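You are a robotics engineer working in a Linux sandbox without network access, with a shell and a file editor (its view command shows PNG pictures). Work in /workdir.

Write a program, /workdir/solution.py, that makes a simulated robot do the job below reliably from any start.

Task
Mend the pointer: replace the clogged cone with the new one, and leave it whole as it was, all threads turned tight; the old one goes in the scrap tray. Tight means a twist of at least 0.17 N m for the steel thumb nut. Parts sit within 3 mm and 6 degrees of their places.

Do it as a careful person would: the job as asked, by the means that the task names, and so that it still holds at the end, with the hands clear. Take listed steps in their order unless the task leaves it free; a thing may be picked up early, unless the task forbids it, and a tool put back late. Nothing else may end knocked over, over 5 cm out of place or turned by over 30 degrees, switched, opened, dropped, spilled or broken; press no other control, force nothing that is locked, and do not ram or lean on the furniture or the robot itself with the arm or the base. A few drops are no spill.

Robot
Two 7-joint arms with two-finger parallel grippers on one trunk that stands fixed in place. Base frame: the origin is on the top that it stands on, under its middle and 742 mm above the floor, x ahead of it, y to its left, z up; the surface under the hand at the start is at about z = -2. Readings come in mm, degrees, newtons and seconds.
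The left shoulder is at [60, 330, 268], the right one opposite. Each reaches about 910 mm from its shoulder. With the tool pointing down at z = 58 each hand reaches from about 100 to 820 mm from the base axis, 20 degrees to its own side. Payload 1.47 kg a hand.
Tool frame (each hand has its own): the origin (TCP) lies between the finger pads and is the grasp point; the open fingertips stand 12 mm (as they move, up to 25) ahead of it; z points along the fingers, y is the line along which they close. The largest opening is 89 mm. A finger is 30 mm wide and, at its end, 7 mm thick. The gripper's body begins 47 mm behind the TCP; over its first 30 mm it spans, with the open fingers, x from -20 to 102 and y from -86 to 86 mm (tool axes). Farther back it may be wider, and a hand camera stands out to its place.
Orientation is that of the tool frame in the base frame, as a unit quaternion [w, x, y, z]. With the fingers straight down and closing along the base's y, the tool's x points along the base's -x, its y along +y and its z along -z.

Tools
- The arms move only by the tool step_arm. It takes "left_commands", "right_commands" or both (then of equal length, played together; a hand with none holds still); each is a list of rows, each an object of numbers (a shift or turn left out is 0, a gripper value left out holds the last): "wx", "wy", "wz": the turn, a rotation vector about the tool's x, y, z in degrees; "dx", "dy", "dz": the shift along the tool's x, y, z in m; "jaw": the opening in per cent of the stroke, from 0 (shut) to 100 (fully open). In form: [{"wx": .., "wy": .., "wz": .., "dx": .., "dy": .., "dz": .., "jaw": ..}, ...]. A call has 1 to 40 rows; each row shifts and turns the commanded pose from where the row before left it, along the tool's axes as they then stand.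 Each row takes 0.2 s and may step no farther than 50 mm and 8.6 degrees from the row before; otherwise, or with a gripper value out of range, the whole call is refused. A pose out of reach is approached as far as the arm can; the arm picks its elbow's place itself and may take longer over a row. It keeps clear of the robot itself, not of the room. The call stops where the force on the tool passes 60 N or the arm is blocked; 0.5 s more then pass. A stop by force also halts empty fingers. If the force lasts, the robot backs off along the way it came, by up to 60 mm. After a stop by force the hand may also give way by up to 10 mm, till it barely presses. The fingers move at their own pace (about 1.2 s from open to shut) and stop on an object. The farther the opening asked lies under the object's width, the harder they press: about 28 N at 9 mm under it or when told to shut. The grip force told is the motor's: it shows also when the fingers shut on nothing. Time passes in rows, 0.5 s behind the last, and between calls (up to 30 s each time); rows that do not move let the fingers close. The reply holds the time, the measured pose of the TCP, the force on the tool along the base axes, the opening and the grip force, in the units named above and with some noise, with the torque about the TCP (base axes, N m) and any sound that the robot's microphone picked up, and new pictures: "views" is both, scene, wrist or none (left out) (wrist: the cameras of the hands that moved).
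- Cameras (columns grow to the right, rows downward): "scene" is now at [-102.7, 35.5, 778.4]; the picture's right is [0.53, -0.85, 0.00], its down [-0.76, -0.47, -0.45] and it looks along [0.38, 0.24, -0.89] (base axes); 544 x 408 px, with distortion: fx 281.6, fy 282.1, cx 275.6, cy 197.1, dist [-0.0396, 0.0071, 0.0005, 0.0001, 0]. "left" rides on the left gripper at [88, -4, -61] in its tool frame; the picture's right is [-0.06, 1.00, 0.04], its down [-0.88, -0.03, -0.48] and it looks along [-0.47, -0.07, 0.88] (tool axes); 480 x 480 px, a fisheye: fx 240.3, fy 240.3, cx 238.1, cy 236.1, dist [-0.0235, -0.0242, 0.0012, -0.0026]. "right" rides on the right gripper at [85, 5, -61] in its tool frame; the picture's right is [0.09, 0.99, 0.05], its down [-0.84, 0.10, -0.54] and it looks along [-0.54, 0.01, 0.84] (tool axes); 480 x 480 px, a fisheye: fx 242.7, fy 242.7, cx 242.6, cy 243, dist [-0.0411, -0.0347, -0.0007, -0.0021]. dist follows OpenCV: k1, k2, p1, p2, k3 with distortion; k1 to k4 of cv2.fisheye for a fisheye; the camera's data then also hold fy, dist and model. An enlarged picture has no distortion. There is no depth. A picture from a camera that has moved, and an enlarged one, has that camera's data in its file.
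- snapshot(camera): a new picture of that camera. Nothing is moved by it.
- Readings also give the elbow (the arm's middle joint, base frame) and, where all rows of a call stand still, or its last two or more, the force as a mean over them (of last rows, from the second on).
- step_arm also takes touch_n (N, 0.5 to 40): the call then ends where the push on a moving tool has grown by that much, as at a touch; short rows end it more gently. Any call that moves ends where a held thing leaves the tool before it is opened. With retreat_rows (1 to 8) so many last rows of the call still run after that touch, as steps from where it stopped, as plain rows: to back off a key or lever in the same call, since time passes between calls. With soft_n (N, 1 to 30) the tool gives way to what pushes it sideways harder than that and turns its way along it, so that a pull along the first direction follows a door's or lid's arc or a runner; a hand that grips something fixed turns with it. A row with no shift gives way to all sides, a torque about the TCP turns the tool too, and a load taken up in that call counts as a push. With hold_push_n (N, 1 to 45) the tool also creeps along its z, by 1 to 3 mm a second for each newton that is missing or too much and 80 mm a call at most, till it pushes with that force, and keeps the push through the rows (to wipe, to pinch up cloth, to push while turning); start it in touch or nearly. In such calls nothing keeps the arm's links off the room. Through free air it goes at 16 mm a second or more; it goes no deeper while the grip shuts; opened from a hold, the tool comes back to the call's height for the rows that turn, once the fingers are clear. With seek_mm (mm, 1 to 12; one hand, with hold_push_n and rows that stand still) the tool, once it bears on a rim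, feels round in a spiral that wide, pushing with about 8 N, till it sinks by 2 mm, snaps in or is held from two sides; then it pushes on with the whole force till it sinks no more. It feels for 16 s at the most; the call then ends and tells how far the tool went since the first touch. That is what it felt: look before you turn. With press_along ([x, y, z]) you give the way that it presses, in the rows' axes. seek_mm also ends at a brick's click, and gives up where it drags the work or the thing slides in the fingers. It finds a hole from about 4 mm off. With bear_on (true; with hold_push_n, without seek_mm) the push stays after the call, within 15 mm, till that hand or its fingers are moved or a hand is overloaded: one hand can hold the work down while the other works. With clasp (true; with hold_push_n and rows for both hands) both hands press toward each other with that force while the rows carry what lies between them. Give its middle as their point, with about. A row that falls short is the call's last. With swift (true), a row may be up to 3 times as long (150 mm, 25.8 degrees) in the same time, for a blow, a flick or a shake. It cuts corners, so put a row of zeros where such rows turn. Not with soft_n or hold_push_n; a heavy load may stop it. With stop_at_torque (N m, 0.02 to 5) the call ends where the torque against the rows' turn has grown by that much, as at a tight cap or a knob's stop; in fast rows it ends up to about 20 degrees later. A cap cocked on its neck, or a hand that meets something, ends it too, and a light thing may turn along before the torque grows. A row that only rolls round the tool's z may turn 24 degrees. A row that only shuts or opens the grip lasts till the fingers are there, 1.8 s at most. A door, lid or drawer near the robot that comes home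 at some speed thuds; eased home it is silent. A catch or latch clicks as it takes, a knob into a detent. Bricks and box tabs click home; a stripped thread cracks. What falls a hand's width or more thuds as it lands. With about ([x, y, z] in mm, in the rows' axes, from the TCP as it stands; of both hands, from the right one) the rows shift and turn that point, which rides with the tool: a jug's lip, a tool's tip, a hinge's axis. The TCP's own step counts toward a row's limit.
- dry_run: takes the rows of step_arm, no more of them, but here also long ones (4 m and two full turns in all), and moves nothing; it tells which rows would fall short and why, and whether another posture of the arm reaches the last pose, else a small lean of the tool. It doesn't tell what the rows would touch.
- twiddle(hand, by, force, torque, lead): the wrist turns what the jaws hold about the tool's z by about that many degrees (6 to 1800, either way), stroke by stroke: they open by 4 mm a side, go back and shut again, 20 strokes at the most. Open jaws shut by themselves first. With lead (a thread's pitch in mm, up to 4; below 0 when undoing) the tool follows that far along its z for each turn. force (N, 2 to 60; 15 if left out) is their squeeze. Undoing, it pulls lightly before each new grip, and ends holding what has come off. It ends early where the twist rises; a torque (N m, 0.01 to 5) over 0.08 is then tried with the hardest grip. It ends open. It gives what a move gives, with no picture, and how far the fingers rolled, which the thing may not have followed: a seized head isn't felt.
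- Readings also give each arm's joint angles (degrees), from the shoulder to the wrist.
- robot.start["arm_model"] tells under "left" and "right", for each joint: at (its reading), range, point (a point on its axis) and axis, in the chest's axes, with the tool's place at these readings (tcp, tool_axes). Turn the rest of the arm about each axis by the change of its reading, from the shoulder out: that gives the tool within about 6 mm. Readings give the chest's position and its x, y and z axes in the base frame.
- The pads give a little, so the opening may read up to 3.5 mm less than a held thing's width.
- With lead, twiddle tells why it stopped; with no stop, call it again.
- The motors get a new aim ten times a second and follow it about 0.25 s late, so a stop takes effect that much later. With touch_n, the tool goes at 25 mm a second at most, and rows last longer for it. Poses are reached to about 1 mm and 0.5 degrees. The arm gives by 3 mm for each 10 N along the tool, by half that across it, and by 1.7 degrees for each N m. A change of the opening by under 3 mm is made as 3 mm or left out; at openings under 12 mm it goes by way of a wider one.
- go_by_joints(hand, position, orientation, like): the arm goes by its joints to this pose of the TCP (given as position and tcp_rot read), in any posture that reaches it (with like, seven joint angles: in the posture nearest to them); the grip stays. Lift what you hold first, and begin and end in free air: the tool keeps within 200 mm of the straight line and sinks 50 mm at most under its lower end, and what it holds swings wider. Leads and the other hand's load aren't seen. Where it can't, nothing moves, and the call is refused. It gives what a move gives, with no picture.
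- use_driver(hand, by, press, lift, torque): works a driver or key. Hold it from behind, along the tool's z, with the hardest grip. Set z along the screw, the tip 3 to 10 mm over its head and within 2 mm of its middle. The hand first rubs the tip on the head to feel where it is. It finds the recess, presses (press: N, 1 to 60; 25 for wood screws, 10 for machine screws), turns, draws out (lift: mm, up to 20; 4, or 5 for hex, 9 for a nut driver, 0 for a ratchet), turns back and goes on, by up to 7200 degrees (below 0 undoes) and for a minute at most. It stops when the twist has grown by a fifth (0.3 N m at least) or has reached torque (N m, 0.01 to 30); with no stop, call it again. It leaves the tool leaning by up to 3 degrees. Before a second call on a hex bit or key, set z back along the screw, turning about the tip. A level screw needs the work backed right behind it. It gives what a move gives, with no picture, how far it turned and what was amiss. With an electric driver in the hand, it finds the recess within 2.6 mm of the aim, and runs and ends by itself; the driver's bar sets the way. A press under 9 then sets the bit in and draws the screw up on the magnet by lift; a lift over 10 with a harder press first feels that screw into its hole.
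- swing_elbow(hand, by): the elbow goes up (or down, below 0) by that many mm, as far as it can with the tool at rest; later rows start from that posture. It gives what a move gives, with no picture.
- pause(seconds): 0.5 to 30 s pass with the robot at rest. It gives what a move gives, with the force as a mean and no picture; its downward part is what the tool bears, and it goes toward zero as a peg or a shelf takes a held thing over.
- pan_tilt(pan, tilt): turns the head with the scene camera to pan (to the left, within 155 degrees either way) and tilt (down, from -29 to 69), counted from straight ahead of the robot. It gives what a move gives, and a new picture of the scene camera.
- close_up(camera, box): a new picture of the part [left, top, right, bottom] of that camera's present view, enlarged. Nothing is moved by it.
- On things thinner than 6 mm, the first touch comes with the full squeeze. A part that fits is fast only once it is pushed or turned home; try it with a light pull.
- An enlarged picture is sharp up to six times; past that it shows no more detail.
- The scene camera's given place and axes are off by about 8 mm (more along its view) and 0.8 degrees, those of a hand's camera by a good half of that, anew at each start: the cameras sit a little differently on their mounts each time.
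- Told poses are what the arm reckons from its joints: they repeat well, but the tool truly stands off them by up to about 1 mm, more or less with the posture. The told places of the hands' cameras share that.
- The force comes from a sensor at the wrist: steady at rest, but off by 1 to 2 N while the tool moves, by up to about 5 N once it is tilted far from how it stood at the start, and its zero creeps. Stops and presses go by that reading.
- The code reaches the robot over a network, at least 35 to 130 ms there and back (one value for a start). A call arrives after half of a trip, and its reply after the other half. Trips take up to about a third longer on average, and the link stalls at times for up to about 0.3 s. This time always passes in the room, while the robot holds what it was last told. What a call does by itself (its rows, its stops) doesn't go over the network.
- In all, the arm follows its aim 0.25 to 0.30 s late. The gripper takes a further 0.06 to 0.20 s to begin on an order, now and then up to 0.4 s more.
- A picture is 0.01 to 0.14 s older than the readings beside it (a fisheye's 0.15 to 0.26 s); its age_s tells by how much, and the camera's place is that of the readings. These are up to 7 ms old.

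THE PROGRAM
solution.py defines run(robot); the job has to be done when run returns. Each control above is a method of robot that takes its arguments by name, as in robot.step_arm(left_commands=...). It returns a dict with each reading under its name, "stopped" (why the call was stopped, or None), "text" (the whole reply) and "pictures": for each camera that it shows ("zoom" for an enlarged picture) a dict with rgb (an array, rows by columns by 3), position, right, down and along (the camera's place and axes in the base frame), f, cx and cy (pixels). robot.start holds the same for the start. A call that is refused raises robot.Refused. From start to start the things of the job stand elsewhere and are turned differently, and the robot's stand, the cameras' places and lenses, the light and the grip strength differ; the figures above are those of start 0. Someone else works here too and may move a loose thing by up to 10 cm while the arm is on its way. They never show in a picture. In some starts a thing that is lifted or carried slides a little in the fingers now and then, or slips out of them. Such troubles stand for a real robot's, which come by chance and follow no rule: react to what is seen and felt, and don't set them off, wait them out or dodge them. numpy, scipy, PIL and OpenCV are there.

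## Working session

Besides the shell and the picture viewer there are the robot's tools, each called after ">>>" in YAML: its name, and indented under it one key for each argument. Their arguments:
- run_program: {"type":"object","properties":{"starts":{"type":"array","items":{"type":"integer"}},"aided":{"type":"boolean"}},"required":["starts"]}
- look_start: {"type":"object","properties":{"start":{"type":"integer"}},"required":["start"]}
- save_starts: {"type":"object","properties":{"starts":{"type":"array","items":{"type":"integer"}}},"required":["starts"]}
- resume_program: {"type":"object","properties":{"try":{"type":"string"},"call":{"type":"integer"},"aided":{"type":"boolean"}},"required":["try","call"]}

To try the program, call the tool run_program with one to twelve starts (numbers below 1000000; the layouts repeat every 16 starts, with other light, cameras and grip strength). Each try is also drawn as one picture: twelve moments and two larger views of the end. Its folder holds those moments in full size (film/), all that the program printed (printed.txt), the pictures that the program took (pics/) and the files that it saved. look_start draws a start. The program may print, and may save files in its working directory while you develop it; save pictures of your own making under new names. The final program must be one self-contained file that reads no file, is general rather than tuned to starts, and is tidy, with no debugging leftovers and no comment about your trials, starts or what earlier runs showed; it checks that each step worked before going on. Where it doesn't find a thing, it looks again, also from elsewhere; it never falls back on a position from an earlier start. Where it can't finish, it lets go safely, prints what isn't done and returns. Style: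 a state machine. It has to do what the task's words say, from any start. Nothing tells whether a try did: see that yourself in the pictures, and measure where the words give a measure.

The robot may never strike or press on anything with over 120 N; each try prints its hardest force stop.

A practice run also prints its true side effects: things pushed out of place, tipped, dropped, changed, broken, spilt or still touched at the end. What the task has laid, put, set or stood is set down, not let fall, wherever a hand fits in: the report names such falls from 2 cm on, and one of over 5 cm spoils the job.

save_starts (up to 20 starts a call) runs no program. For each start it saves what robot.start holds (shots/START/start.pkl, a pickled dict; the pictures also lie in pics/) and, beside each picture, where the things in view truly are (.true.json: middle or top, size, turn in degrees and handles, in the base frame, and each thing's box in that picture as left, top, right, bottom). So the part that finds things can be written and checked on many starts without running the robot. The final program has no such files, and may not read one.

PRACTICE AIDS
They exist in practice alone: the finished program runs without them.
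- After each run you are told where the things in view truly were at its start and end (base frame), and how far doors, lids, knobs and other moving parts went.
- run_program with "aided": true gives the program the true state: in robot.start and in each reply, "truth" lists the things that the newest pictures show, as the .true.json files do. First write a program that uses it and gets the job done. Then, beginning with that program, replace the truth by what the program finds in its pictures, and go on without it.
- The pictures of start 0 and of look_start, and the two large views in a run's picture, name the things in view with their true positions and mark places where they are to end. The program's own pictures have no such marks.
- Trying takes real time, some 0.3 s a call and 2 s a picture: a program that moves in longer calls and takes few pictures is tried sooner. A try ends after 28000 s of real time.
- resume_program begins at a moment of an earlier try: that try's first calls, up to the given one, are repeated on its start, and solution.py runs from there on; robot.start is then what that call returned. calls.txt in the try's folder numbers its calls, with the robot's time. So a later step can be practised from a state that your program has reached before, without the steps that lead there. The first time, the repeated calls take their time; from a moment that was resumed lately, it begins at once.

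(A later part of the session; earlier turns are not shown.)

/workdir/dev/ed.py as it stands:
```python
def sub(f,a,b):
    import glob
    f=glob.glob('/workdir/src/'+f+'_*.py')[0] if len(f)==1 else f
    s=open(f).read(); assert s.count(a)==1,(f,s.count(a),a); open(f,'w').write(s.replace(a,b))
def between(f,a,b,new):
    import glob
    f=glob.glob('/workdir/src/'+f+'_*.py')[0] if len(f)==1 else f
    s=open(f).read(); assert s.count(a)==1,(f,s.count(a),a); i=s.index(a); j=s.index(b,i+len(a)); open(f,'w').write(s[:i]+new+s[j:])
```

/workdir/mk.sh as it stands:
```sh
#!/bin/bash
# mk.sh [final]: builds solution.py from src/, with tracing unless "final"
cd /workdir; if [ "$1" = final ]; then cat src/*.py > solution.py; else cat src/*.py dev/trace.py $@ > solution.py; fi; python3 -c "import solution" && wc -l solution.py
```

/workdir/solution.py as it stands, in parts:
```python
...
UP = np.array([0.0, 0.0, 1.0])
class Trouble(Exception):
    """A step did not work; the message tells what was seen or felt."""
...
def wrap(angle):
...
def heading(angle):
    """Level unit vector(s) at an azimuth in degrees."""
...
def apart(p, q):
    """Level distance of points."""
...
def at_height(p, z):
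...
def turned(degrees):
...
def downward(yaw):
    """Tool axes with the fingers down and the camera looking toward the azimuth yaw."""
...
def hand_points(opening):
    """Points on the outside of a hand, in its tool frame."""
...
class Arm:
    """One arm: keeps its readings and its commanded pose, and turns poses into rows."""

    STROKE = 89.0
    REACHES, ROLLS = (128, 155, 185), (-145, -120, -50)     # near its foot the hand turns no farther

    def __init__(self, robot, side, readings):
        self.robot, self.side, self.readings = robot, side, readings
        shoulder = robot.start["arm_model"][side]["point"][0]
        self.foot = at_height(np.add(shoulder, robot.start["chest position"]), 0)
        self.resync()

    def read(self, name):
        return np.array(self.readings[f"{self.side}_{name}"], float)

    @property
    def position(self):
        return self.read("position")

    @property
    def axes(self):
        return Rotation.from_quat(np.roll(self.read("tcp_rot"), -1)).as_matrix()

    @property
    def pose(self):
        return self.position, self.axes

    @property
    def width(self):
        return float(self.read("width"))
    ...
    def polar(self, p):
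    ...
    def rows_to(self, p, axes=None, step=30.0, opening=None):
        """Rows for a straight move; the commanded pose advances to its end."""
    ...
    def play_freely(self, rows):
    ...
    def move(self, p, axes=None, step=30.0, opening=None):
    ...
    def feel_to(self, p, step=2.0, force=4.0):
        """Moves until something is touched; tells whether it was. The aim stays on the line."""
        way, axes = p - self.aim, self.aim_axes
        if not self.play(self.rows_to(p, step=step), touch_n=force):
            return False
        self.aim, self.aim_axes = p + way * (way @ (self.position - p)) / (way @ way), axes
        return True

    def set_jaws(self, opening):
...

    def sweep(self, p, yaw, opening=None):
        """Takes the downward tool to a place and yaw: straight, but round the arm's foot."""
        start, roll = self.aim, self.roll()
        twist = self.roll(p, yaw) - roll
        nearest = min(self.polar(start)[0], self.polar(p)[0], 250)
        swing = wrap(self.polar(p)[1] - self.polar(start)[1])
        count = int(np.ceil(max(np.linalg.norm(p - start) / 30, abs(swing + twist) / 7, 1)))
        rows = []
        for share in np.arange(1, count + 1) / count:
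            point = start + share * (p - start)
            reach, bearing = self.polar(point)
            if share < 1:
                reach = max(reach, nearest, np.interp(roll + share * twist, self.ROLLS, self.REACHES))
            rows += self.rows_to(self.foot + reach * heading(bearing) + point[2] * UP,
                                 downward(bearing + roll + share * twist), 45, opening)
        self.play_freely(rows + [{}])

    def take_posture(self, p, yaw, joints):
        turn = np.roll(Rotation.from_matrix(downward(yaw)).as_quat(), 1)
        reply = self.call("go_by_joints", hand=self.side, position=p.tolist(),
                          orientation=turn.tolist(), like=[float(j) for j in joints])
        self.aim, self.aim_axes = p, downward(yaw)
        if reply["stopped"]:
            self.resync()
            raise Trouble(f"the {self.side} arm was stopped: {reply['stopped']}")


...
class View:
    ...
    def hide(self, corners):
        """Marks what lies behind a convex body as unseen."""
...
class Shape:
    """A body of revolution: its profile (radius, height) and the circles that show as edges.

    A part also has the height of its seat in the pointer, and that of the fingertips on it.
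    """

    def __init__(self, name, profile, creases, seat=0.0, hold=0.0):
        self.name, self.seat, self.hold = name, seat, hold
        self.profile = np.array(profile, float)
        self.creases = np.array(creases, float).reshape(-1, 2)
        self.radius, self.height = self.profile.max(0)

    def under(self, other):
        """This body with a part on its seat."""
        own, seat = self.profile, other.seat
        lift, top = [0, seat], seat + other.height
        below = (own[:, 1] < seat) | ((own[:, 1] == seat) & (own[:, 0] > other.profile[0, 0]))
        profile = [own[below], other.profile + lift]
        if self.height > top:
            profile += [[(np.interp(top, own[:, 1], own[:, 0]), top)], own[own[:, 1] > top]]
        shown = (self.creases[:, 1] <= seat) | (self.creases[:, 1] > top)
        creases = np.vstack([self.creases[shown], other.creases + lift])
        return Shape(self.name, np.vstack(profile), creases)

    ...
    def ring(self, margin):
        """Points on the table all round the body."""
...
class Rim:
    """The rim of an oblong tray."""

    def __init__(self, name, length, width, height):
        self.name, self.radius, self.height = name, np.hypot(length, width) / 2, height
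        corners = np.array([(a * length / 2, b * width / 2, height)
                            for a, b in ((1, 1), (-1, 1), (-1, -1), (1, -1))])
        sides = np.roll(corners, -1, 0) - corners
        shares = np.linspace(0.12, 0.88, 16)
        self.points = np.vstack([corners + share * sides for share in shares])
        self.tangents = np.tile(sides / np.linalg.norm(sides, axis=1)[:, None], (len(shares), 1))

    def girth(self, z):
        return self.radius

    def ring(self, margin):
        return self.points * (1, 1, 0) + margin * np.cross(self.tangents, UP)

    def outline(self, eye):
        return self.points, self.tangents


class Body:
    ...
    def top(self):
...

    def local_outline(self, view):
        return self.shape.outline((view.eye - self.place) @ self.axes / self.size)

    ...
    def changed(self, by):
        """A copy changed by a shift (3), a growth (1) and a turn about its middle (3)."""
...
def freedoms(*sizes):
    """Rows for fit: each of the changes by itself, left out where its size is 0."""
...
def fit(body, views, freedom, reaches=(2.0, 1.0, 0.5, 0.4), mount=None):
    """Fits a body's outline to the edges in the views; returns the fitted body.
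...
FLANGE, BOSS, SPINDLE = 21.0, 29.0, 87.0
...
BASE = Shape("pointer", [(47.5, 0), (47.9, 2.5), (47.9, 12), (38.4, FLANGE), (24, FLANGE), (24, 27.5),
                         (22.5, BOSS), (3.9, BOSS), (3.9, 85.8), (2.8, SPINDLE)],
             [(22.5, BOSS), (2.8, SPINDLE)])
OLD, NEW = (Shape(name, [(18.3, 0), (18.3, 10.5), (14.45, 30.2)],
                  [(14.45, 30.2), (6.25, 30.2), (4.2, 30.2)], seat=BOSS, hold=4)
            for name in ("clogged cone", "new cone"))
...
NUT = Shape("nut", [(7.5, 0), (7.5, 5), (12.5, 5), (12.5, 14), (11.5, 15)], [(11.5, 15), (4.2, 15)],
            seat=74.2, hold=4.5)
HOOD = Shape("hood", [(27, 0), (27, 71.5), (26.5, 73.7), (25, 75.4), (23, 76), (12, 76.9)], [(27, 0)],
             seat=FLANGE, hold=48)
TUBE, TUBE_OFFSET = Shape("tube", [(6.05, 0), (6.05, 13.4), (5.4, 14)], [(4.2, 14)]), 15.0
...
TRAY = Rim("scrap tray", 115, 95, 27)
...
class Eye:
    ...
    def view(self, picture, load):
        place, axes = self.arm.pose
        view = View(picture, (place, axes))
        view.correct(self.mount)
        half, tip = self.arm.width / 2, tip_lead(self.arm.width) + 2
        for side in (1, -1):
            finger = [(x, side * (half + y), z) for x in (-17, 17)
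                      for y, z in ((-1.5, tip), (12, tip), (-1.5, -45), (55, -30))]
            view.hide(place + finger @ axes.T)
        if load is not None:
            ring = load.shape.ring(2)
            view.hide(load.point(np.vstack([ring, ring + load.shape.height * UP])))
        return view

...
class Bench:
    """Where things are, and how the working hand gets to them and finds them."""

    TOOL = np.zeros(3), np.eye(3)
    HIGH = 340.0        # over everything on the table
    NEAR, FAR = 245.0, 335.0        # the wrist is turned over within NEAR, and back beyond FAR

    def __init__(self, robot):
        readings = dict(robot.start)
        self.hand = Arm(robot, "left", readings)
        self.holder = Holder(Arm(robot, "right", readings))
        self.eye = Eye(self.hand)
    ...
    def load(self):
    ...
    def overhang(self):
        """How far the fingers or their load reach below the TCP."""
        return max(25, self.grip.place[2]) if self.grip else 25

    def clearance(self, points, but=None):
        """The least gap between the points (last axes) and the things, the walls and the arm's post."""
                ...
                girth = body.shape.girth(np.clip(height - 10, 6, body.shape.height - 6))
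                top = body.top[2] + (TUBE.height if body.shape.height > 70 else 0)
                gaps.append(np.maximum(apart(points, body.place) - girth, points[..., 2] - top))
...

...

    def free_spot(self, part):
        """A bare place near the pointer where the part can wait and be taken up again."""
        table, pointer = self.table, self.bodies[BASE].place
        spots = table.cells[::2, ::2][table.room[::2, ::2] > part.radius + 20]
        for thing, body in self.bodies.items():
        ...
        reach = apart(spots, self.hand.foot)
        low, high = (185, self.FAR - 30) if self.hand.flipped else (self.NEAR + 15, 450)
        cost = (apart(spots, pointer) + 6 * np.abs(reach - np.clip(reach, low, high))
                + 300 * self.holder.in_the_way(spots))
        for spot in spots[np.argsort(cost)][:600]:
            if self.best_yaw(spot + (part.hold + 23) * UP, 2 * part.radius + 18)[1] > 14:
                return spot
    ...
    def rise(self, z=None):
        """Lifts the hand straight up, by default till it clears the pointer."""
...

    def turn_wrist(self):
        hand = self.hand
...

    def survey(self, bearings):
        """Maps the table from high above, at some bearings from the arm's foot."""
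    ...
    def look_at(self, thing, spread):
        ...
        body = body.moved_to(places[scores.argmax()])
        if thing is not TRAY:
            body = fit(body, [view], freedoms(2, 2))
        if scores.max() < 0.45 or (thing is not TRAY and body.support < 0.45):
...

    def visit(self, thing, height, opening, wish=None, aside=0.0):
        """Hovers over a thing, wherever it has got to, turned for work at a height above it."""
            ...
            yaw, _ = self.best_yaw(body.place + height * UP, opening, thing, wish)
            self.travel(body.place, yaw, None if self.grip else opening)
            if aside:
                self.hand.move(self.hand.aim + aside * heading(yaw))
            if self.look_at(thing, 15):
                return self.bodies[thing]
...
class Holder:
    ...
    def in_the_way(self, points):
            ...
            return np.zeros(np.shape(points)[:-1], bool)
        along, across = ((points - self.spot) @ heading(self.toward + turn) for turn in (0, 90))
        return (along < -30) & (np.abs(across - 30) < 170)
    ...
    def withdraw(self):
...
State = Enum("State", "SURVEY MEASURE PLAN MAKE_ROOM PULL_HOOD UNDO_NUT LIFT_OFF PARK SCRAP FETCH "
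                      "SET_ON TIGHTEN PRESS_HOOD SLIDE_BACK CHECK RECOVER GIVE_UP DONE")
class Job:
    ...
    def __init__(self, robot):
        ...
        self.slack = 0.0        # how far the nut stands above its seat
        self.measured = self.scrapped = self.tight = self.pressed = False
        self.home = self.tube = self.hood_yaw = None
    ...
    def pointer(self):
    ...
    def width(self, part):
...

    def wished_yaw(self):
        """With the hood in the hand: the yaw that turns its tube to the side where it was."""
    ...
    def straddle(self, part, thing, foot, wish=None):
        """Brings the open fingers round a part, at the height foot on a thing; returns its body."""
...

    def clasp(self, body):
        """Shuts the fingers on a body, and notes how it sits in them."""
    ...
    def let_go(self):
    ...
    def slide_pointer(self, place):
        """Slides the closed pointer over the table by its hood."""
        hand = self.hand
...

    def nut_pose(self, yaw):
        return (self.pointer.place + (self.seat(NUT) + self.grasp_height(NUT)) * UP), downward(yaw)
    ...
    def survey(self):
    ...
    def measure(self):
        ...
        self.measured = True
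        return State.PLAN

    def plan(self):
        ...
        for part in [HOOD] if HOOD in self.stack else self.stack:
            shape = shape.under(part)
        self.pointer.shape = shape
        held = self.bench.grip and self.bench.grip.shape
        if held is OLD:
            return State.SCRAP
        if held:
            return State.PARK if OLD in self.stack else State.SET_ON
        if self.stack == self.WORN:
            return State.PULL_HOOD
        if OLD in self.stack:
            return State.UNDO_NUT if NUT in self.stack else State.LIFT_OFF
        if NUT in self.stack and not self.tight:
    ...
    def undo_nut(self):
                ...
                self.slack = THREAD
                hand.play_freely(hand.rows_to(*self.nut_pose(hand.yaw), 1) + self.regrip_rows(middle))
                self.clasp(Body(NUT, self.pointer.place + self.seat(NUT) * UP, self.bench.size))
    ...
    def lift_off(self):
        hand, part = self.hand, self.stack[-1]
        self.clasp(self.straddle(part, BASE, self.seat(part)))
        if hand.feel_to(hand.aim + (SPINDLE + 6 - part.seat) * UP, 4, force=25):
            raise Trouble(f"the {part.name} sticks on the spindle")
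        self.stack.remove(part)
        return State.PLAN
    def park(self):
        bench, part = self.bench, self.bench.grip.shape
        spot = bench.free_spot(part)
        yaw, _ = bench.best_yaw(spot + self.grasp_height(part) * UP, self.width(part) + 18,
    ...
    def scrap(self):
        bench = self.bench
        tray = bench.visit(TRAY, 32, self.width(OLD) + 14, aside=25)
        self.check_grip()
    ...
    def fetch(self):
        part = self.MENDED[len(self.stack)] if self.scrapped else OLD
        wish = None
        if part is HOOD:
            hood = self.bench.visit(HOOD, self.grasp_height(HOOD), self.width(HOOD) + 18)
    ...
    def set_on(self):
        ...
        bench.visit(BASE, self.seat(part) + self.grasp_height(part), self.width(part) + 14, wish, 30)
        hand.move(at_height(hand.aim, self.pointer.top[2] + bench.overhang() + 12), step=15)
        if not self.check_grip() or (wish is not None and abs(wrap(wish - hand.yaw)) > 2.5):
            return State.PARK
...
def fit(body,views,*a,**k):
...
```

>>> run_program:
  starts: [0,2,5,8]
  aided: true

```text
start 0: the program ran to its end; ended at 370 s after 182 calls; force stops 0; side effects: lp nut is still touched; picture: runs/023_start0/film.png
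truly, at the start (base frame, mm): new cone middle [395.0, 312.0, 13.0], turned -89.0 degrees; pointer hood middle [286.0, 278.0, 64.0], turned -79.0 degrees; scrap tray top [244.0, 101.0, 2.0], turned -144.0 degrees; leaflet middle [533.0, 368.0, 122.0], turned -96.0 degrees; tone block middle [346.0, -69.0, 8.0], turned -69.0 degrees; tone block middle [387.0, -159.0, 8.0], turned 0.0 degrees; scrap tray middle [244.0, 101.0, 11.0], turned -144.0 degrees; tone block middle [202.0, -23.0, 8.0], turned -79.0 degrees; tone block middle [368.0, -241.0, 8.0], turned 175.0 degrees; pointer base middle [286.0, 278.0, 41.0], turned -79.0 degrees; tone scale frame middle [218.0, -230.0, 5.0], turned -96.0 degrees
truly, at the end (base frame, mm): new cone middle [396.0, 314.0, 13.0], turned -87.0 degrees; clamp collar middle [360.0, 379.0, 5.0], turned -58.0 degrees; steel thumb nut middle [412.0, 269.0, 5.0], turned 129.0 degrees; pointer hood middle [238.0, 390.0, 43.0], turned -73.0 degrees; clogged cone middle [245.0, 102.0, 17.0], turned -118.0 degrees; scrap tray top [244.0, 101.0, 2.0], turned -144.0 degrees; pointer base middle [286.0, 279.0, 41.0], turned -80.0 degrees; leaflet middle [534.0, 368.0, 122.0], turned -96.0 degrees; scrap tray middle [244.0, 101.0, 11.0], turned -144.0 degrees; tone block middle [368.0, -241.0, 8.0], turned 175.0 degrees; tone block middle [303.0, -341.0, 8.0], turned -57.0 degrees; tone block middle [387.0, -159.0, 8.0], turned 0.0 degrees; tone scale frame middle [218.0, -230.0, 5.0], turned -96.0 degrees; tone block middle [240.0, -431.0, 8.0], turned -154.0 degrees; tone block middle [346.0, -69.0, 8.0], turned -69.0 degrees; tone block middle [202.0, -23.0, 8.0], turned -79.0 degrees
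PARK: the left hand was stopped: stopped in row 3 (left hand): the held thing left the tool; the commanded pose is now the measured one
RECOVER: the nut is not recognised from near by
FETCH: the fingers met something on their way round the new cone
FETCH: the fingers met something on their way round the new cone
Not done.

start 2: the program ran to its end; ended at 450 s after 263 calls; force stops 0; side effects: none; picture: runs/023_start2/film.png
truly, at the start (base frame, mm): new cone middle [439.0, 402.0, 7.0], turned 175.0 degrees; pointer hood middle [367.0, 259.0, 59.0], turned -117.0 degrees; scrap tray top [406.0, 104.0, -5.0], turned -117.0 degrees; tone block middle [417.0, -28.0, 2.0], turned -99.0 degrees; scrap tray middle [406.0, 104.0, 4.0], turned -117.0 degrees; leaflet middle [642.0, 166.0, 122.0], turned -107.0 degrees; tone block middle [294.0, -17.0, 2.0], turned -58.0 degrees; tone block middle [457.0, -148.0, 2.0], turned -50.0 degrees; pointer base middle [367.0, 259.0, 36.0], turned -117.0 degrees; tone block middle [337.0, -286.0, 2.0], turned 149.0 degrees; tone scale frame middle [252.0, -238.0, -1.0], turned -103.0 degrees
truly, at the end (base frame, mm): new cone middle [367.0, 259.0, 36.0], turned 151.0 degrees; clamp collar middle [367.0, 260.0, 59.0], turned -115.0 degrees; steel thumb nut middle [367.0, 260.0, 81.0], turned -172.0 degrees; pointer hood middle [480.0, 220.0, 37.0], turned -117.0 degrees; clogged cone middle [408.0, 105.0, 10.0], turned -152.0 degrees; scrap tray top [406.0, 104.0, -5.0], turned -117.0 degrees; tone block middle [337.0, -286.0, 2.0], turned 149.0 degrees; tone block middle [294.0, -17.0, 2.0], turned -58.0 degrees; tone scale frame middle [252.0, -238.0, -1.0], turned -103.0 degrees; tone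 block middle [348.0, -423.0, 2.0], turned -72.0 degrees; tone block middle [457.0, -148.0, 2.0], turned -50.0 degrees; scrap tray middle [406.0, 104.0, 4.0], turned -117.0 degrees; tone block middle [417.0, -28.0, 2.0], turned -99.0 degrees; pointer base middle [367.0, 260.0, 36.0], turned -117.0 degrees; tone block middle [229.0, -488.0, 2.0], turned -83.0 degrees; tone block middle [134.0, -467.0, 2.0], turned -66.0 degrees
TIGHTEN: the pointer is not recognised from near by
TIGHTEN: the pointer is not recognised from near by
Not done.

start 5: the program ran to its end; ended at 79 s after 60 calls; force stops 0; side effects: none; picture: runs/023_start5/film.png
truly, at the start (base frame, mm): new cone middle [152.0, 466.0, 8.0], turned -145.0 degrees; pointer hood middle [187.0, 349.0, 58.0], turned -76.0 degrees; scrap tray top [243.0, 185.0, -3.0], turned -58.0 degrees; tone block middle [468.0, -18.0, 5.0], turned 4.0 degrees; tone block middle [402.0, -82.0, 5.0], turned -148.0 degrees; tone block middle [358.0, 45.0, 5.0], turned -141.0 degrees; tone block middle [480.0, -183.0, 5.0], turned -82.0 degrees; tone scale frame middle [304.0, -151.0, 1.0], turned -75.0 degrees; tone block middle [238.0, 36.0, 5.0], turned -87.0 degrees; scrap tray middle [243.0, 185.0, 7.0], turned -58.0 degrees
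truly, at the end (base frame, mm): new cone middle [152.0, 466.0, 8.0], turned -145.0 degrees; pointer hood middle [187.0, 349.0, 58.0], turned -76.0 degrees; scrap tray top [243.0, 185.0, -3.0], turned -58.0 degrees; pointer base middle [187.0, 349.0, 36.0], turned -76.0 degrees; scrap tray middle [243.0, 185.0, 7.0], turned -58.0 degrees; leaflet middle [411.0, 442.0, 126.0], turned -78.0 degrees; tone block middle [238.0, 36.0, 5.0], turned -87.0 degrees; tone block middle [482.0, -330.0, 5.0], turned -75.0 degrees; tone block middle [313.0, -408.0, 5.0], turned 35.0 degrees; tone scale frame middle [304.0, -151.0, 1.0], turned -75.0 degrees; tone block middle [480.0, -183.0, 5.0], turned -82.0 degrees; tone block middle [358.0, 45.0, 5.0], turned -141.0 degrees; tone block middle [402.0, -82.0, 5.0], turned -148.0 degrees; tone block middle [468.0, -18.0, 5.0], turned 4.0 degrees
MAKE_ROOM: the left hand cannot reach its aim
MAKE_ROOM: the left hand cannot reach its aim
Not done.

start 8: the program ran to its end; ended at 308 s after 149 calls; force stops 0; side effects: lp cone is still touched; picture: runs/023_start8/film.png
truly, at the start (base frame, mm): new cone middle [165.0, 199.0, 7.0], turned -40.0 degrees; pointer hood middle [260.0, 38.0, 56.0], turned -106.0 degrees; scrap tray top [214.0, -116.0, -4.0], turned -118.0 degrees; leaflet middle [504.0, -16.0, 131.0], turned -93.0 degrees; tone block middle [292.0, -208.0, 3.0], turned -81.0 degrees; pointer base middle [260.0, 38.0, 34.0], turned -106.0 degrees; scrap tray middle [214.0, -116.0, 6.0], turned -118.0 degrees; tone block middle [393.0, -336.0, 3.0], turned 21.0 degrees; tone block middle [218.0, -241.0, 3.0], turned -122.0 degrees
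truly, at the end (base frame, mm): new cone middle [218.0, 168.0, 307.0], turned -24.0 degrees; clamp collar middle [129.0, -29.0, -1.0], turned -142.0 degrees; steel thumb nut middle [137.0, 40.0, 0.0], turned 96.0 degrees; pointer hood middle [350.0, 120.0, 36.0], turned -100.0 degrees; clogged cone middle [222.0, -108.0, 11.0], turned -122.0 degrees; scrap tray top [214.0, -116.0, -4.0], turned -118.0 degrees; pointer base middle [261.0, 39.0, 34.0], turned -106.0 degrees; tone block middle [393.0, -336.0, 3.0], turned 21.0 degrees; tone block middle [292.0, -208.0, 3.0], turned -81.0 degrees; tone block middle [218.0, -241.0, 3.0], turned -122.0 degrees; tone block middle [307.0, -447.0, 3.0], turned 155.0 degrees; leaflet middle [504.0, -16.0, 131.0], turned -93.0 degrees; scrap tray middle [214.0, -116.0, 6.0], turned -118.0 degrees; tone scale frame middle [199.0, -459.0, -1.0], turned -103.0 degrees
SET_ON: go_by_joints was refused: it found no way there; nothing moved
SET_ON: go_by_joints was refused: it found no way there; nothing moved
Not done.
```

```bash
cd /workdir; c(){ sed 's/ J \[[^]]*\]//; s/  */ /g' | cut -c1-${1:-150}; }; echo S0; grep -B3 -A22 "left the tool" runs/023_start0/log.txt | c; tail -16 runs/023_start0/log.txt | c; echo S2; tail -32 runs/023_start2/log.txt | grep "fit\|recog"| c; echo S5;  grep -B3 "out of reach" runs/023_start5/log.txt | sed 's/  */ /g' | cut -c1-330 | head -5; echo S8; tail -6 runs/023_start8/log.txt | sed 's/  */ /g' | cut -c1-200; grep HOLD runs/023_start8/log.txt | awk 'NR%4==1' | c
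```

```text
S0
 TRUE steel thumb nut [286.0, 279.0, 98.0] 125.0 0 [91.0, 106.0]
86 t212 r undo_nut/withdraw/move [257.3 243.8 50.1] y-40.7 F [ 1.4 -0.3 1.5] T0.14 w0.0 
87 t218 r undo_nut/withdraw [ 356.6 -277.4 339.1] y-49.5 F [ 0.2 0.1 -0.2] T0.00 w0.0 
88 t219 l park/travel/rise/move [285.4 278.5 157.8] y-129.9 F [-0.1 -0.5 0.1] T-0.01 w12.8 stopped in row 3 (left hand): the held thing left the tool;
 TRUE new cone [396.0, 314.0, 13.0] -87.0 0 [-2.0, 29.0]
 TRUE clamp collar [285.0, 278.0, 64.0] -82.0 0 [57.0, 72.0]
 TRUE steel thumb nut [411.0, 272.0, 6.0] 131.0 179 [-2.0, 14.0]
 TRUE clogged cone [285.0, 279.0, 42.0] -80.0 0 [27.0, 57.0]
 TRUE leaflet [534.0, 368.0, 122.0] -96.0 0 [-2.0, 245.0]
89 t220 l recover/let_go/set_jaws [285.5 278.4 157.8] y-129.9 F [-0.2 -0.5 0.2] T-0.01 w26.8 
 TRUE steel thumb nut [411.0, 272.0, 6.0] 131.0 180 [-2.0, 13.0]
90 t222 l recover/move [285.2 278.6 161. ] y-129.9 F [-0.2 -0.3 0.2] T-0.01 w26.8 
91 t223 l recover/visit/travel/sweep [286.9 280.4 153.5] y-112.4 F [-0.1 -0.1 0.2] T-0.01 w50.0 
 92 fit look_at nut [293.88 280.19 -1.52] d [0.28 0.28 0. ] size 0.993 tilt 0.0 sup 0.43 agree 0.35
93 t226 l recover/visit/search/survey/rise/move [286.8 280. 341. ] y-112.6 F [-0.3 0. 0.2] T-0.01 w50.0 
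94 t228 l recover/visit/search/survey/sweep [353.7 392.5 340.7] y-78.0 F [-0.5 -0.2 0.3] T0.00 w50.0 
96 t230 l recover/visit/search/survey/sweep [338. 217.5 340.5] y-112.2 F [-0.1 0. 0.2] T0.00 w50.0 
98 t232 l recover/visit/search/survey/sweep [227.6 81.7 340.5] y-146.0 F [-0.1 0. 0.2] T0.00 w50.0 
 recognise nut True [ 390. -165. -1.52]
100 t234 l recover/visit/travel/turn_wrist/sweep [223.2 167.9 320.3] y-135.1 F [-0.1 0. 0.1] T0.00 w50.0 
101 t240 l recover/visit/travel/turn_wrist/take_posture [272.4 117.9 340.2] y-135.1 F [0. 0. 0.] T-0.01 w50.0 
102 t243 l recover/visit/travel/sweep [ 389.8 -165.3 213.5] y-156.2 F [-0.3 0.1 0.1] T0.01 w50.0 
103 t244 l recover/visit/travel/sweep [ 390.2 -164.7 153.5] y-156.2 F [-0.1 -0.1 0.3] T-0.01 w50.0 
 104 fit look_at nut [ 387.35 -169.96 -1.52] d [0.35 0.04 0. ] size 0.993 tilt 0.0 sup 0.26 agree 0.20
105 t247 l recover/visit/search/survey/rise/move [ 389.4 -164.8 340.9] y-156.2 F [ 0.1 -0.1 0.4] T-0.01 w50.0 
106 t252 l recover/visit/search/survey/sweep [353.2 392.4 341.1] y-78.1 F [ 0.3 -0.2 0.3] T-0.01 w50.0 
 171 fit look_at new cone [395.69 313.75 -1.52] d [0.25 0.3 0. ] size 0.993 tilt 0.0 sup 0.98 agree 0.97
172 t355 l fetch/straddle/move [395.7 314.1 63.7] y-133.6 F [-0.2 0.1 0.3] T-0.01 w54.5 
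173 t358 l fetch/straddle/feel_to [396.2 314.1 30.3] y-133.6 F [-0.3 0.2 0.2] T-0.01 w54.5 TOUCH
 TRUE steel thumb nut [411.0, 272.0, 5.0] 131.0 180 [-2.0, 13.0]
174 t359 l recover/let_go/set_jaws [396.2 314.1 30.2] y-133.6 F [-0.3 0.2 0.2] T-0.01 w68.4 
 TRUE steel thumb nut [411.0, 270.0, 6.0] 129.0 180 [-2.0, 13.0]
175 t360 l recover/move [395.9 314. 33.3] y-133.6 F [-0.2 0. 0. ] T-0.02 w68.4 
176 t362 l recover/rise/move [396. 314.1 153.4] y-133.6 F [-0.1 0.2 0.1] T-0.02 w68.4 
177 t364 l fetch/straddle/visit/travel/sweep [396.1 314.1 153.3] y-133.6 F [0. 0.2 0.1] T-0.02 w54.5 
 178 fit look_at new cone [395.47 313.65 -1.52] d [-0.22 -0.1 0. ] size 0.993 tilt 0.0 sup 0.97 agree 0.97
179 t366 l fetch/straddle/move [395.7 314.2 73.7] y-133.6 F [-0.3 0.2 0.3] T-0.01 w54.5 
 180 fit look_at new cone [395.3 313.76 -1.52] d [-0.17 0.11 0. ] size 0.993 tilt 0.0 sup 0.98 agree 0.97
181 t367 l fetch/straddle/move [395. 314.6 63.3] y-133.6 F [-0.2 0.1 0.3] T-0.01 w54.5 
182 t370 l fetch/straddle/feel_to [395.9 313.9 30.1] y-133.6 F [-0.4 0.1 0.3] T-0.01 w54.0 TOUCH
 TRUE steel thumb nut [412.0, 269.0, 5.0] 129.0 180 [-2.0, 13.0]
END mount [-2.94 -0.01 -1.87 -0.52 -0.25 -0.13] z -1.52 size 0.993
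S2
 recognise pointer True [365. 255. -8.44]
 236 fit look_at pointer [364.68 255.17 -8.44] d [-0.32 0.17 0. ] size 1.022 tilt 0.0 sup 0.38 agree 0.66
 recognise pointer True [365. 255. -8.44]
 246 fit look_at pointer [364.79 256.09 -8.44] d [-0.21 0.09 0. ] size 1.022 tilt 0.0 sup 0.36 agree 0.67
 recognise pointer True [365. 255. -8.44]
 256 fit look_at pointer [364.7 254.92 -8.44] d [-0.3 -0.08 0. ] size 1.022 tilt 0.0 sup 0.39 agree 0.66
 recognise pointer True [365. 255. -8.44]
S5
25 t34 l measure/sweep [242.8 358.1 144.4] y-141.2 F [0.2 0.6 0.5] T0.00 w88.8 J [ 57 -34 -46 153 150 -55 -106] 
27 t36 l measure/sweep [242.5 358.2 189.7] y-141.1 F [0.4 0.6 0.1] T-0.01 w88.8 J [ 56 -38 -41 149 152 -64 -107] 
 28 fit measure pointer [186.99 348.66 6.58] d [-3.01 -3.34 6.58] size 0.973 tilt 0.0 sup 0.85 agree 0.82
29 t37 l make_room/slide_pointer/straddle/visit/travel/sweep [192.1 350.2 162.8] y-160.1 F [0.3 0.4 0.5] T-0.01 w70.9 J [ 56 -49 -35 161 151 -65 -115] left hand out of reach, approached as far as the arm can: row 3 (row 3: the arm would meet the robot's body; short by 5.0 mm and 2.0 degrees)
--
S8
 TRUE new cone [218.0, 168.0, 306.0] -24.0 0 [291.0, 321.0]
147 t307 l recover/move [218. 168.5 324. ] y-135.0 F [ 0.2 -0.1 -0.1] T-0.01 w34.8 J [ 92 -25 -30 121 166 -80 -68] 
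 TRUE new cone [218.0, 168.0, 309.0] -24.0 0 [294.0, 324.0]
148 t308 l set_on/visit/travel/turn_wrist/sweep [218.1 168.6 321.5] y-135.0 F [ 0.2 0. -0.1] T-0.01 w34.8 J [ 92 -25 -30 122 166 -79 -68] 
 TRUE new cone [218.0, 168.0, 307.0] -24.0 0 [292.0, 322.0]
END mount [ 4.51 -4.8 -2.92 -0.29 -0.3 0.11] z -7.04 size 0.964
 HOLD [222.7 8.4 31.6] F [ -2.1 -11. 37.1] Jr [ 60 4 13 158 -128 34 70]
 HOLD [222.7 8.4 31.6] F [ -2. -10.5 36.6] Jr [ 60 4 13 158 -128 34 70]
 HOLD [222.7 8.4 31.6] F [ -2. -10.5 36.6] Jr [ 60 4 13 158 -128 34 70]
 HOLD [222.7 8.4 31.6] F [ -1.8 -10.3 36.7] Jr [ 60 4 13 158 -128 34 70]
 HOLD [222.7 8.5 31.6] F [ -1.7 -10.3 36.5] Jr [ 60 4 13 158 -128 34 70]
 HOLD [222.7 8.5 31.6] F [ -1.9 -10. 36.5] Jr [ 60 4 13 158 -128 34 70]
 HOLD [222.7 8.7 31.6] F [-2. -9.8 36. ] Jr [ 60 4 13 158 -128 34 70]
 HOLD [222.7 8.8 31.6] F [-1.8 -9.5 36.1] Jr [ 60 4 13 158 -128 34 70]
 HOLD [222.8 8.9 31.6] F [-2.1 -9.3 36.1] Jr [ 60 4 13 158 -128 34 70]
```

```bash
cd /workdir && python3 - <<'E'
exec(open('dev/ed.py').read())
between('b','''    def sweep(''','''    def take_posture''','''    def path(self, p, yaw, step=30.0):
        """Poses that take the downward tool to a place and yaw: straight, but round the arm's foot."""
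        start, roll = self.aim, self.roll()
        twist = self.roll(p, yaw) - roll
        nearest = min(self.polar(start)[0], self.polar(p)[0], 250)
        swing = wrap(self.polar(p)[1] - self.polar(start)[1])
        count = int(np.ceil(max(np.linalg.norm(p - start) / step, abs(swing + twist) / 7, 1)))
        poses = []
        for share in np.arange(1, count) / count:
            point = start + share * (p - start)
            reach, bearing = self.polar(point)
            reach = max(reach, nearest, np.interp(roll + share * twist, self.ROLLS, self.REACHES))
            poses.append((self.foot + reach * heading(bearing) + point[2] * UP,
                          downward(bearing + roll + share * twist)))
        return poses + [(p, downward(yaw))]

    def sweep(self, p, yaw, opening=None):
        self.play_freely([row for pose in self.path(p, yaw) for row in self.rows_to(*pose, 45, opening)]
                         + [{}])

''')
sub('b','(128, 155, 185), (-145, -120, -50)','(140, 155, 185), (-145, -120, -50)')
# shapes
between('c','''    A part also has the height''','''        self.profile =''','''    A part also has the height of its seat in the pointer, that of the fingertips on it, and that
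    of a crest which stands on its top.
    """

    def __init__(self, name, profile, creases, seat=0.0, hold=0.0, crest=0.0):
        self.name, self.seat, self.hold, self.crest = name, seat, hold, crest
''')
sub('c','''    def under(self, other):
        """This body with a part on its seat."""
        own, seat = self.profile, other.seat''','''    def under(self, other, slack=0.0):
        """This body with a part on its seat, or by slack above it."""
        own, seat = self.profile, other.seat + slack''')
sub('c','np.vstack(profile), creases)','np.vstack(profile), creases, crest=other.crest)')
sub('c','''    """The rim of an oblong tray."""
''','''    """The rim of an oblong tray."""

    crest = 0.0
''')
sub('c','''    def local_outline(''','''    @property
    def surface(self):
        """Points on the rims of the body and on its axis."""
        rims = [r * heading(np.arange(0, 360, 20)) + z * UP for r, z in self.shape.profile]
        return self.point(np.vstack([*rims, 0 * UP, self.shape.height * UP]))

    def local_outline(''')
sub('d','seat=FLANGE, hold=48)','seat=FLANGE, hold=48, crest=14)')
between('f','''            ring = load.shape.ring(2)''','''        return view''','''            view.hide(load.changed(np.array([0, 0, 0, 0.08])).surface)
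''')
sub('f','''        return max(25, self.grip.place[2]) if self.grip else 25''','''        return max(25, self.grip.surface[:, 2].max()) if self.grip else 25''')
sub('f','body.top[2] + (TUBE.height if body.shape.height > 70 else 0)','body.top[2] + body.shape.crest')
between('f','''    def free_spot(''','''        spots = table.cells''','''    def free_spot(self, part, goal):
        """A bare place where the part can wait, and from where it can be taken to its goal."""
        table = self.table
''')
between('f','''        low, high = (185''','''        for spot in''','''        flipped, wanted = self.hand.flipped, apart(goal, self.hand.foot)
        low = 185 if flipped and wanted < self.FAR else self.NEAR + 15
        high = self.FAR - 25 if flipped or wanted < self.NEAR else 450
        cost = (apart(spots, goal) + 6 * np.abs(reach - np.clip(reach, low, high))
                + 300 * self.holder.in_the_way(spots))
''')
between('f','''    def turn_wrist(self):''','''    def survey(''','''    def wrist_suits(self, p):
        reach = apart(p, self.hand.foot)
        return reach < self.FAR if self.hand.flipped else reach > self.NEAR

    def suit_wrist(self, p):
        """Turns the wrist over, or back, if a place needs it."""
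        if self.wrist_suits(p):
            return
        hand, flipped = self.hand, self.hand.flipped
        self.holder.withdraw()
        self.rise(self.HIGH - 20)
        inner, outer = (hand.foot + reach * heading(-45) + z * UP
                        for reach, z in ((230, self.HIGH - 20), (300, self.HIGH)))
        hand.sweep(inner if flipped else outer, -135)
        hand.take_posture(inner, -135, [55, -27, -8, 126, 174, -82, -85])
        if flipped:
            hand.take_posture(outer, -135, [45, -35, 0, 130, 0, 82, 90])

    def carry(self, p, yaw):
        """Takes the load over a place, nowhere higher than it has to be."""
        hand = self.hand
        outside = np.vstack([hand_points(hand.width), self.grip.surface])
        heights = self.z + self.overhang() + np.arange(self.LOW, 150, 5)
        poses, least = [(hand.aim, hand.aim_axes)] * 3 + hand.path(p, yaw, 20), []
        for point, axes in poses:
            points = at_height(point, 0) + outside @ axes.T + heights[:, None, None] * UP
            least.append(heights[np.minimum(self.clearance(points), 12).argmax()])
        rows = []
        for (point, axes), z in zip(poses, ndimage.maximum_filter1d(least, 3)):
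            rows += hand.rows_to(at_height(point, z), axes, 25)
        hand.play_freely(rows + [{}])

    def travel(self, p, yaw, opening=None, ahead=0.0, z=None):
        """Takes the hand over a place, or some way ahead of it."""
        hand = self.hand
        self.suit_wrist(p)
        if self.holder.in_the_way(p):
            self.holder.withdraw()
        p = p + ahead * heading(yaw)
        if self.grip:
            self.carry(p, yaw)
            return
        self.rise()
        z = self.z + 155 if z is None else z
        if hand.aim[2] > z + 60:
            hand.sweep(at_height(p, z + 60), yaw, opening)
        hand.sweep(at_height(p, z), yaw, opening)

''')
sub('f','''    HIGH = 340.0        # over everything on the table''','''    LOW, HIGH = 40.0, 340.0         # over the small things, and over everything on the table''')
sub('f','''            self.travel(body.place, yaw, None if self.grip else opening)
            if aside:
                self.hand.move(self.hand.aim + aside * heading(yaw))
''','''            self.travel(body.place, yaw, opening, ahead)
''')
sub('f','wish=None, aside=0.0','wish=None, ahead=0.0')
between('f','''        if thing is not TRAY:
''','''            return False''','''        if thing is TRAY:
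            body = fit(body, [view], freedoms(4, 4, 0, 0.03, 0, 0, 5), (8, 5, 3, 3))
        else:
            body = fit(body, [view], freedoms(2, 2))
        if min(scores.max(), body.support) < 0.45:
''')
sub('g','''            shape = shape.under(part)
        self.pointer.shape = shape
''','''            shape = shape.under(part, self.slack if part is NUT else 0)
        self.pointer.shape = shape
''')
between('g','''        if held is OLD:
''','''        if self.stack == self.WORN''','''        if held and (OLD in self.stack or not self.bench.wrist_suits(self.goal(held))):
            return State.PARK
        if held:
            return State.SCRAP if held is OLD else State.SET_ON
''')
sub('g','''    def wished_yaw(''','''    def goal(self, part):
        return self.bench.bodies[TRAY if part is OLD else BASE].place

    def wished_yaw(''')
sub('g','bench.free_spot(part)','bench.free_spot(part, self.goal(part))')
sub('g','aside=25','ahead=20')
between('g','''                hand.play_freely(hand.rows_to(*self.nut_pose(hand.yaw), 1) + self.regrip''','''                return State.PLAN''','''                hand.play_freely(hand.rows_to(*self.nut_pose(hand.yaw), 1))
                self.let_go()
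                self.undone = True
                self.holder.withdraw()
''')
sub('g','State.UNDO_NUT if NUT in self.stack else State.LIFT_OFF','State.LIFT_OFF if self.undone else State.UNDO_NUT')
sub('g','self.measured = self.scrapped','self.measured = self.undone = self.scrapped')
between('g','''        self.clasp(self.straddle(part, BASE, self.seat(part)))''','''        self.stack.remove(part)''','''        self.bench.suit_wrist(self.goal(part))
        self.clasp(self.straddle(part, BASE, self.seat(part)))
        if hand.feel_to(hand.aim + ((SPINDLE - 1) * self.bench.size - self.seat(part)) * UP, 4, 8):
            self.undone = part is not NUT
            raise Trouble(f"the {part.name} sticks on the spindle")
''')
sub('g','''        wish = None
        if part is HOOD:''','''        self.bench.suit_wrist(self.goal(part))
        wish = None
        if part is HOOD:''')
sub('g','''        hand.move(at_height(hand.aim, self.pointer.top[2] + bench.overhang() + 12), step=15)
''','')
between('g','''        """Slides the closed pointer''','''    def nut_pose''','''        """Slides the closed pointer by its hood; the hand leans, to keep off the arm's foot."""
        bench, hand, start = self.bench, self.hand, self.pointer.place
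        bearing = hand.polar(start)[1]
        bench.travel(hand.foot + self.ROOMY * heading(bearing), bearing - 175, Arm.STROKE)
        above = hand.aim, hand.aim_axes
        axes = hand.aim_axes @ turned((0, -18, 0))
        offset = (self.seat(HOOD) + 52) * UP - 10 * axes[:, 2]
        hand.move(start + offset + 65 * UP, axes, 20)
        if hand.feel_to(start + offset, 5, force=6):
            raise Trouble("the fingers met something on their way round the hood")
        self.shut_on(HOOD)
        blocked = hand.feel_to(at_height(place, start[2]) + offset, 4, force=12)
        self.pointer.place = at_height(hand.position - offset, start[2])
        self.let_go()
        hand.play_freely(hand.rows_to(hand.aim + 65 * UP, step=15) + hand.rows_to(*above))
        if blocked:
            raise Trouble("the pointer does not slide")

''')
between('g','''    def clasp(self, body):''','''        across =''','''    def shut_on(self, part):
        hand = self.hand
        hand.set_jaws(self.width(part) - 12)
        if not -3.5 < hand.width - self.width(part) < 1.5:
            raise Trouble(f"the fingers shut to {hand.width:.1f} mm, which is not the {part.name}")

    def clasp(self, body):
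        """Shuts the fingers on a body, and notes how it sits in them."""
        hand, part = self.hand, body.shape
        self.shut_on(part)
''')
E
./mk.sh; python3 -c "
from solution import *
print(downward(180)@turned((0,-18,0)))"
```

```text
1423 solution.py
[[ 0.95 -0.   -0.31]
 [-0.   -1.    0.  ]
 [-0.31  0.   -0.95]]
```

>>> run_program:
  starts: [0,2,5,8]
  aided: true

```text
start 0: the program ran to its end; ended at 278 s after 130 calls; force stops 0; side effects: lp worn is still touched; picture: runs/024_start0/film.png
truly, at the start (base frame, mm): new cone middle [395.0, 312.0, 13.0], turned -89.0 degrees; pointer hood middle [286.0, 278.0, 64.0], turned -79.0 degrees; scrap tray top [244.0, 101.0, 2.0], turned -144.0 degrees; leaflet middle [533.0, 368.0, 122.0], turned -96.0 degrees; tone block middle [346.0, -69.0, 8.0], turned -69.0 degrees; tone block middle [387.0, -159.0, 8.0], turned 0.0 degrees; scrap tray middle [244.0, 101.0, 11.0], turned -144.0 degrees; tone block middle [202.0, -23.0, 8.0], turned -79.0 degrees; tone block middle [368.0, -241.0, 8.0], turned 175.0 degrees; pointer base middle [286.0, 278.0, 41.0], turned -79.0 degrees; tone scale frame middle [218.0, -230.0, 5.0], turned -96.0 degrees
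truly, at the end (base frame, mm): new cone middle [395.0, 312.0, 13.0], turned -89.0 degrees; clamp collar middle [338.0, 461.0, 5.0], turned -41.0 degrees; steel thumb nut middle [359.0, 380.0, 6.0], turned 148.0 degrees; pointer hood middle [239.0, 390.0, 43.0], turned -75.0 degrees; clogged cone middle [227.0, 95.0, 52.0], turned -116.0 degrees; scrap tray top [244.0, 101.0, 2.0], turned -144.0 degrees; scrap tray middle [244.0, 101.0, 11.0], turned -144.0 degrees; tone block middle [202.0, -23.0, 8.0], turned -79.0 degrees; pointer base middle [285.0, 279.0, 41.0], turned -80.0 degrees; tone block middle [346.0, -69.0, 8.0], turned -69.0 degrees; tone block middle [387.0, -159.0, 8.0], turned 0.0 degrees; tone scale frame middle [218.0, -230.0, 5.0], turned -96.0 degrees; tone block middle [368.0, -241.0, 8.0], turned 175.0 degrees; tone block middle [303.0, -341.0, 8.0], turned -57.0 degrees; tone block middle [240.0, -431.0, 8.0], turned -154.0 degrees; leaflet middle [533.0, 368.0, 122.0], turned -96.0 degrees
CRASH                             ^^^^^^^^^^^^^^^
AttributeError: 'Rim' object has no attribute 'profile'

start 2: the program ran to its end; ended at 256 s after 124 calls; force stops 0; side effects: lp worn is still touched; picture: runs/024_start2/film.png
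truly, at the start (base frame, mm): new cone middle [439.0, 402.0, 7.0], turned 175.0 degrees; pointer hood middle [367.0, 259.0, 59.0], turned -117.0 degrees; scrap tray top [406.0, 104.0, -5.0], turned -117.0 degrees; tone block middle [417.0, -28.0, 2.0], turned -99.0 degrees; scrap tray middle [406.0, 104.0, 4.0], turned -117.0 degrees; leaflet middle [642.0, 166.0, 122.0], turned -107.0 degrees; tone block middle [294.0, -17.0, 2.0], turned -58.0 degrees; tone block middle [457.0, -148.0, 2.0], turned -50.0 degrees; pointer base middle [367.0, 259.0, 36.0], turned -117.0 degrees; tone block middle [337.0, -286.0, 2.0], turned 149.0 degrees; tone scale frame middle [252.0, -238.0, -1.0], turned -103.0 degrees
truly, at the end (base frame, mm): new cone middle [439.0, 402.0, 7.0], turned 175.0 degrees; clamp collar middle [470.0, 330.0, -2.0], turned -103.0 degrees; steel thumb nut middle [489.0, 259.0, -1.0], turned -178.0 degrees; pointer hood middle [319.0, 370.0, 37.0], turned -115.0 degrees; clogged cone middle [391.0, 90.0, 47.0], turned -137.0 degrees; scrap tray top [406.0, 104.0, -5.0], turned -117.0 degrees; scrap tray middle [406.0, 104.0, 4.0], turned -117.0 degrees; tone block middle [417.0, -28.0, 2.0], turned -99.0 degrees; tone block middle [294.0, -17.0, 2.0], turned -58.0 degrees; pointer base middle [367.0, 260.0, 36.0], turned -117.0 degrees; tone block middle [457.0, -148.0, 2.0], turned -50.0 degrees; leaflet middle [642.0, 166.0, 122.0], turned -107.0 degrees; tone block middle [337.0, -286.0, 2.0], turned 149.0 degrees; tone scale frame middle [252.0, -238.0, -1.0], turned -103.0 degrees; tone block middle [348.0, -423.0, 2.0], turned -72.0 degrees; tone block middle [229.0, -488.0, 2.0], turned -83.0 degrees
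CRASH                             ^^^^^^^^^^^^^^^
AttributeError: 'Rim' object has no attribute 'profile'

start 5: the program ran to its end; ended at 116 s after 87 calls; force stops 0; side effects: lp base was pushed out of place; picture: runs/024_start5/film.png
truly, at the start (base frame, mm): new cone middle [152.0, 466.0, 8.0], turned -145.0 degrees; pointer hood middle [187.0, 349.0, 58.0], turned -76.0 degrees; scrap tray top [243.0, 185.0, -3.0], turned -58.0 degrees; tone block middle [468.0, -18.0, 5.0], turned 4.0 degrees; tone block middle [402.0, -82.0, 5.0], turned -148.0 degrees; tone block middle [358.0, 45.0, 5.0], turned -141.0 degrees; tone block middle [480.0, -183.0, 5.0], turned -82.0 degrees; tone scale frame middle [304.0, -151.0, 1.0], turned -75.0 degrees; tone block middle [238.0, 36.0, 5.0], turned -87.0 degrees; scrap tray middle [243.0, 185.0, 7.0], turned -58.0 degrees
truly, at the end (base frame, mm): new cone middle [152.0, 466.0, 8.0], turned -145.0 degrees; pointer hood middle [250.0, 358.0, 58.0], turned -76.0 degrees; scrap tray top [243.0, 185.0, -3.0], turned -58.0 degrees; pointer base middle [250.0, 358.0, 36.0], turned -76.0 degrees; leaflet middle [411.0, 442.0, 126.0], turned -78.0 degrees; scrap tray middle [243.0, 185.0, 7.0], turned -58.0 degrees; tone block middle [238.0, 36.0, 5.0], turned -87.0 degrees; tone block middle [482.0, -330.0, 5.0], turned -75.0 degrees; tone block middle [313.0, -408.0, 5.0], turned 35.0 degrees; tone scale frame middle [304.0, -151.0, 1.0], turned -75.0 degrees; tone block middle [358.0, 45.0, 5.0], turned -141.0 degrees; tone block middle [480.0, -183.0, 5.0], turned -82.0 degrees; tone block middle [402.0, -82.0, 5.0], turned -148.0 degrees; tone block middle [468.0, -18.0, 5.0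], turned 4.0 degrees
MEASURE: step_arm was refused: row 1 steps farther than a row can; nothing moved
MEASURE: step_arm was refused: row 1 steps farther than a row can; nothing moved
Not done.

start 8: the program ran to its end; ended at 261 s after 127 calls; force stops 0; side effects: lp worn is still touched; picture: runs/024_start8/film.png
truly, at the start (base frame, mm): new cone middle [165.0, 199.0, 7.0], turned -40.0 degrees; pointer hood middle [260.0, 38.0, 56.0], turned -106.0 degrees; scrap tray top [214.0, -116.0, -4.0], turned -118.0 degrees; leaflet middle [504.0, -16.0, 131.0], turned -93.0 degrees; tone block middle [292.0, -208.0, 3.0], turned -81.0 degrees; pointer base middle [260.0, 38.0, 34.0], turned -106.0 degrees; scrap tray middle [214.0, -116.0, 6.0], turned -118.0 degrees; tone block middle [393.0, -336.0, 3.0], turned 21.0 degrees; tone block middle [218.0, -241.0, 3.0], turned -122.0 degrees
truly, at the end (base frame, mm): new cone middle [165.0, 199.0, 7.0], turned -40.0 degrees; clamp collar middle [120.0, -30.0, -1.0], turned -140.0 degrees; steel thumb nut middle [137.0, 39.0, 0.0], turned 112.0 degrees; pointer hood middle [349.0, 120.0, 36.0], turned -100.0 degrees; clogged cone middle [190.0, -118.0, 46.0], turned -122.0 degrees; scrap tray top [214.0, -116.0, -4.0], turned -118.0 degrees; scrap tray middle [214.0, -116.0, 6.0], turned -118.0 degrees; tone block middle [218.0, -241.0, 3.0], turned -122.0 degrees; tone block middle [292.0, -208.0, 3.0], turned -81.0 degrees; pointer base middle [261.0, 39.0, 34.0], turned -106.0 degrees; tone block middle [393.0, -336.0, 3.0], turned 21.0 degrees; leaflet middle [504.0, -16.0, 131.0], turned -93.0 degrees; tone scale frame middle [199.0, -459.0, -1.0], turned -103.0 degrees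; tone block middle [307.0, -447.0, 3.0], turned 155.0 degrees
CRASH                             ^^^^^^^^^^^^^^^
AttributeError: 'Rim' object has no attribute 'profile'
```

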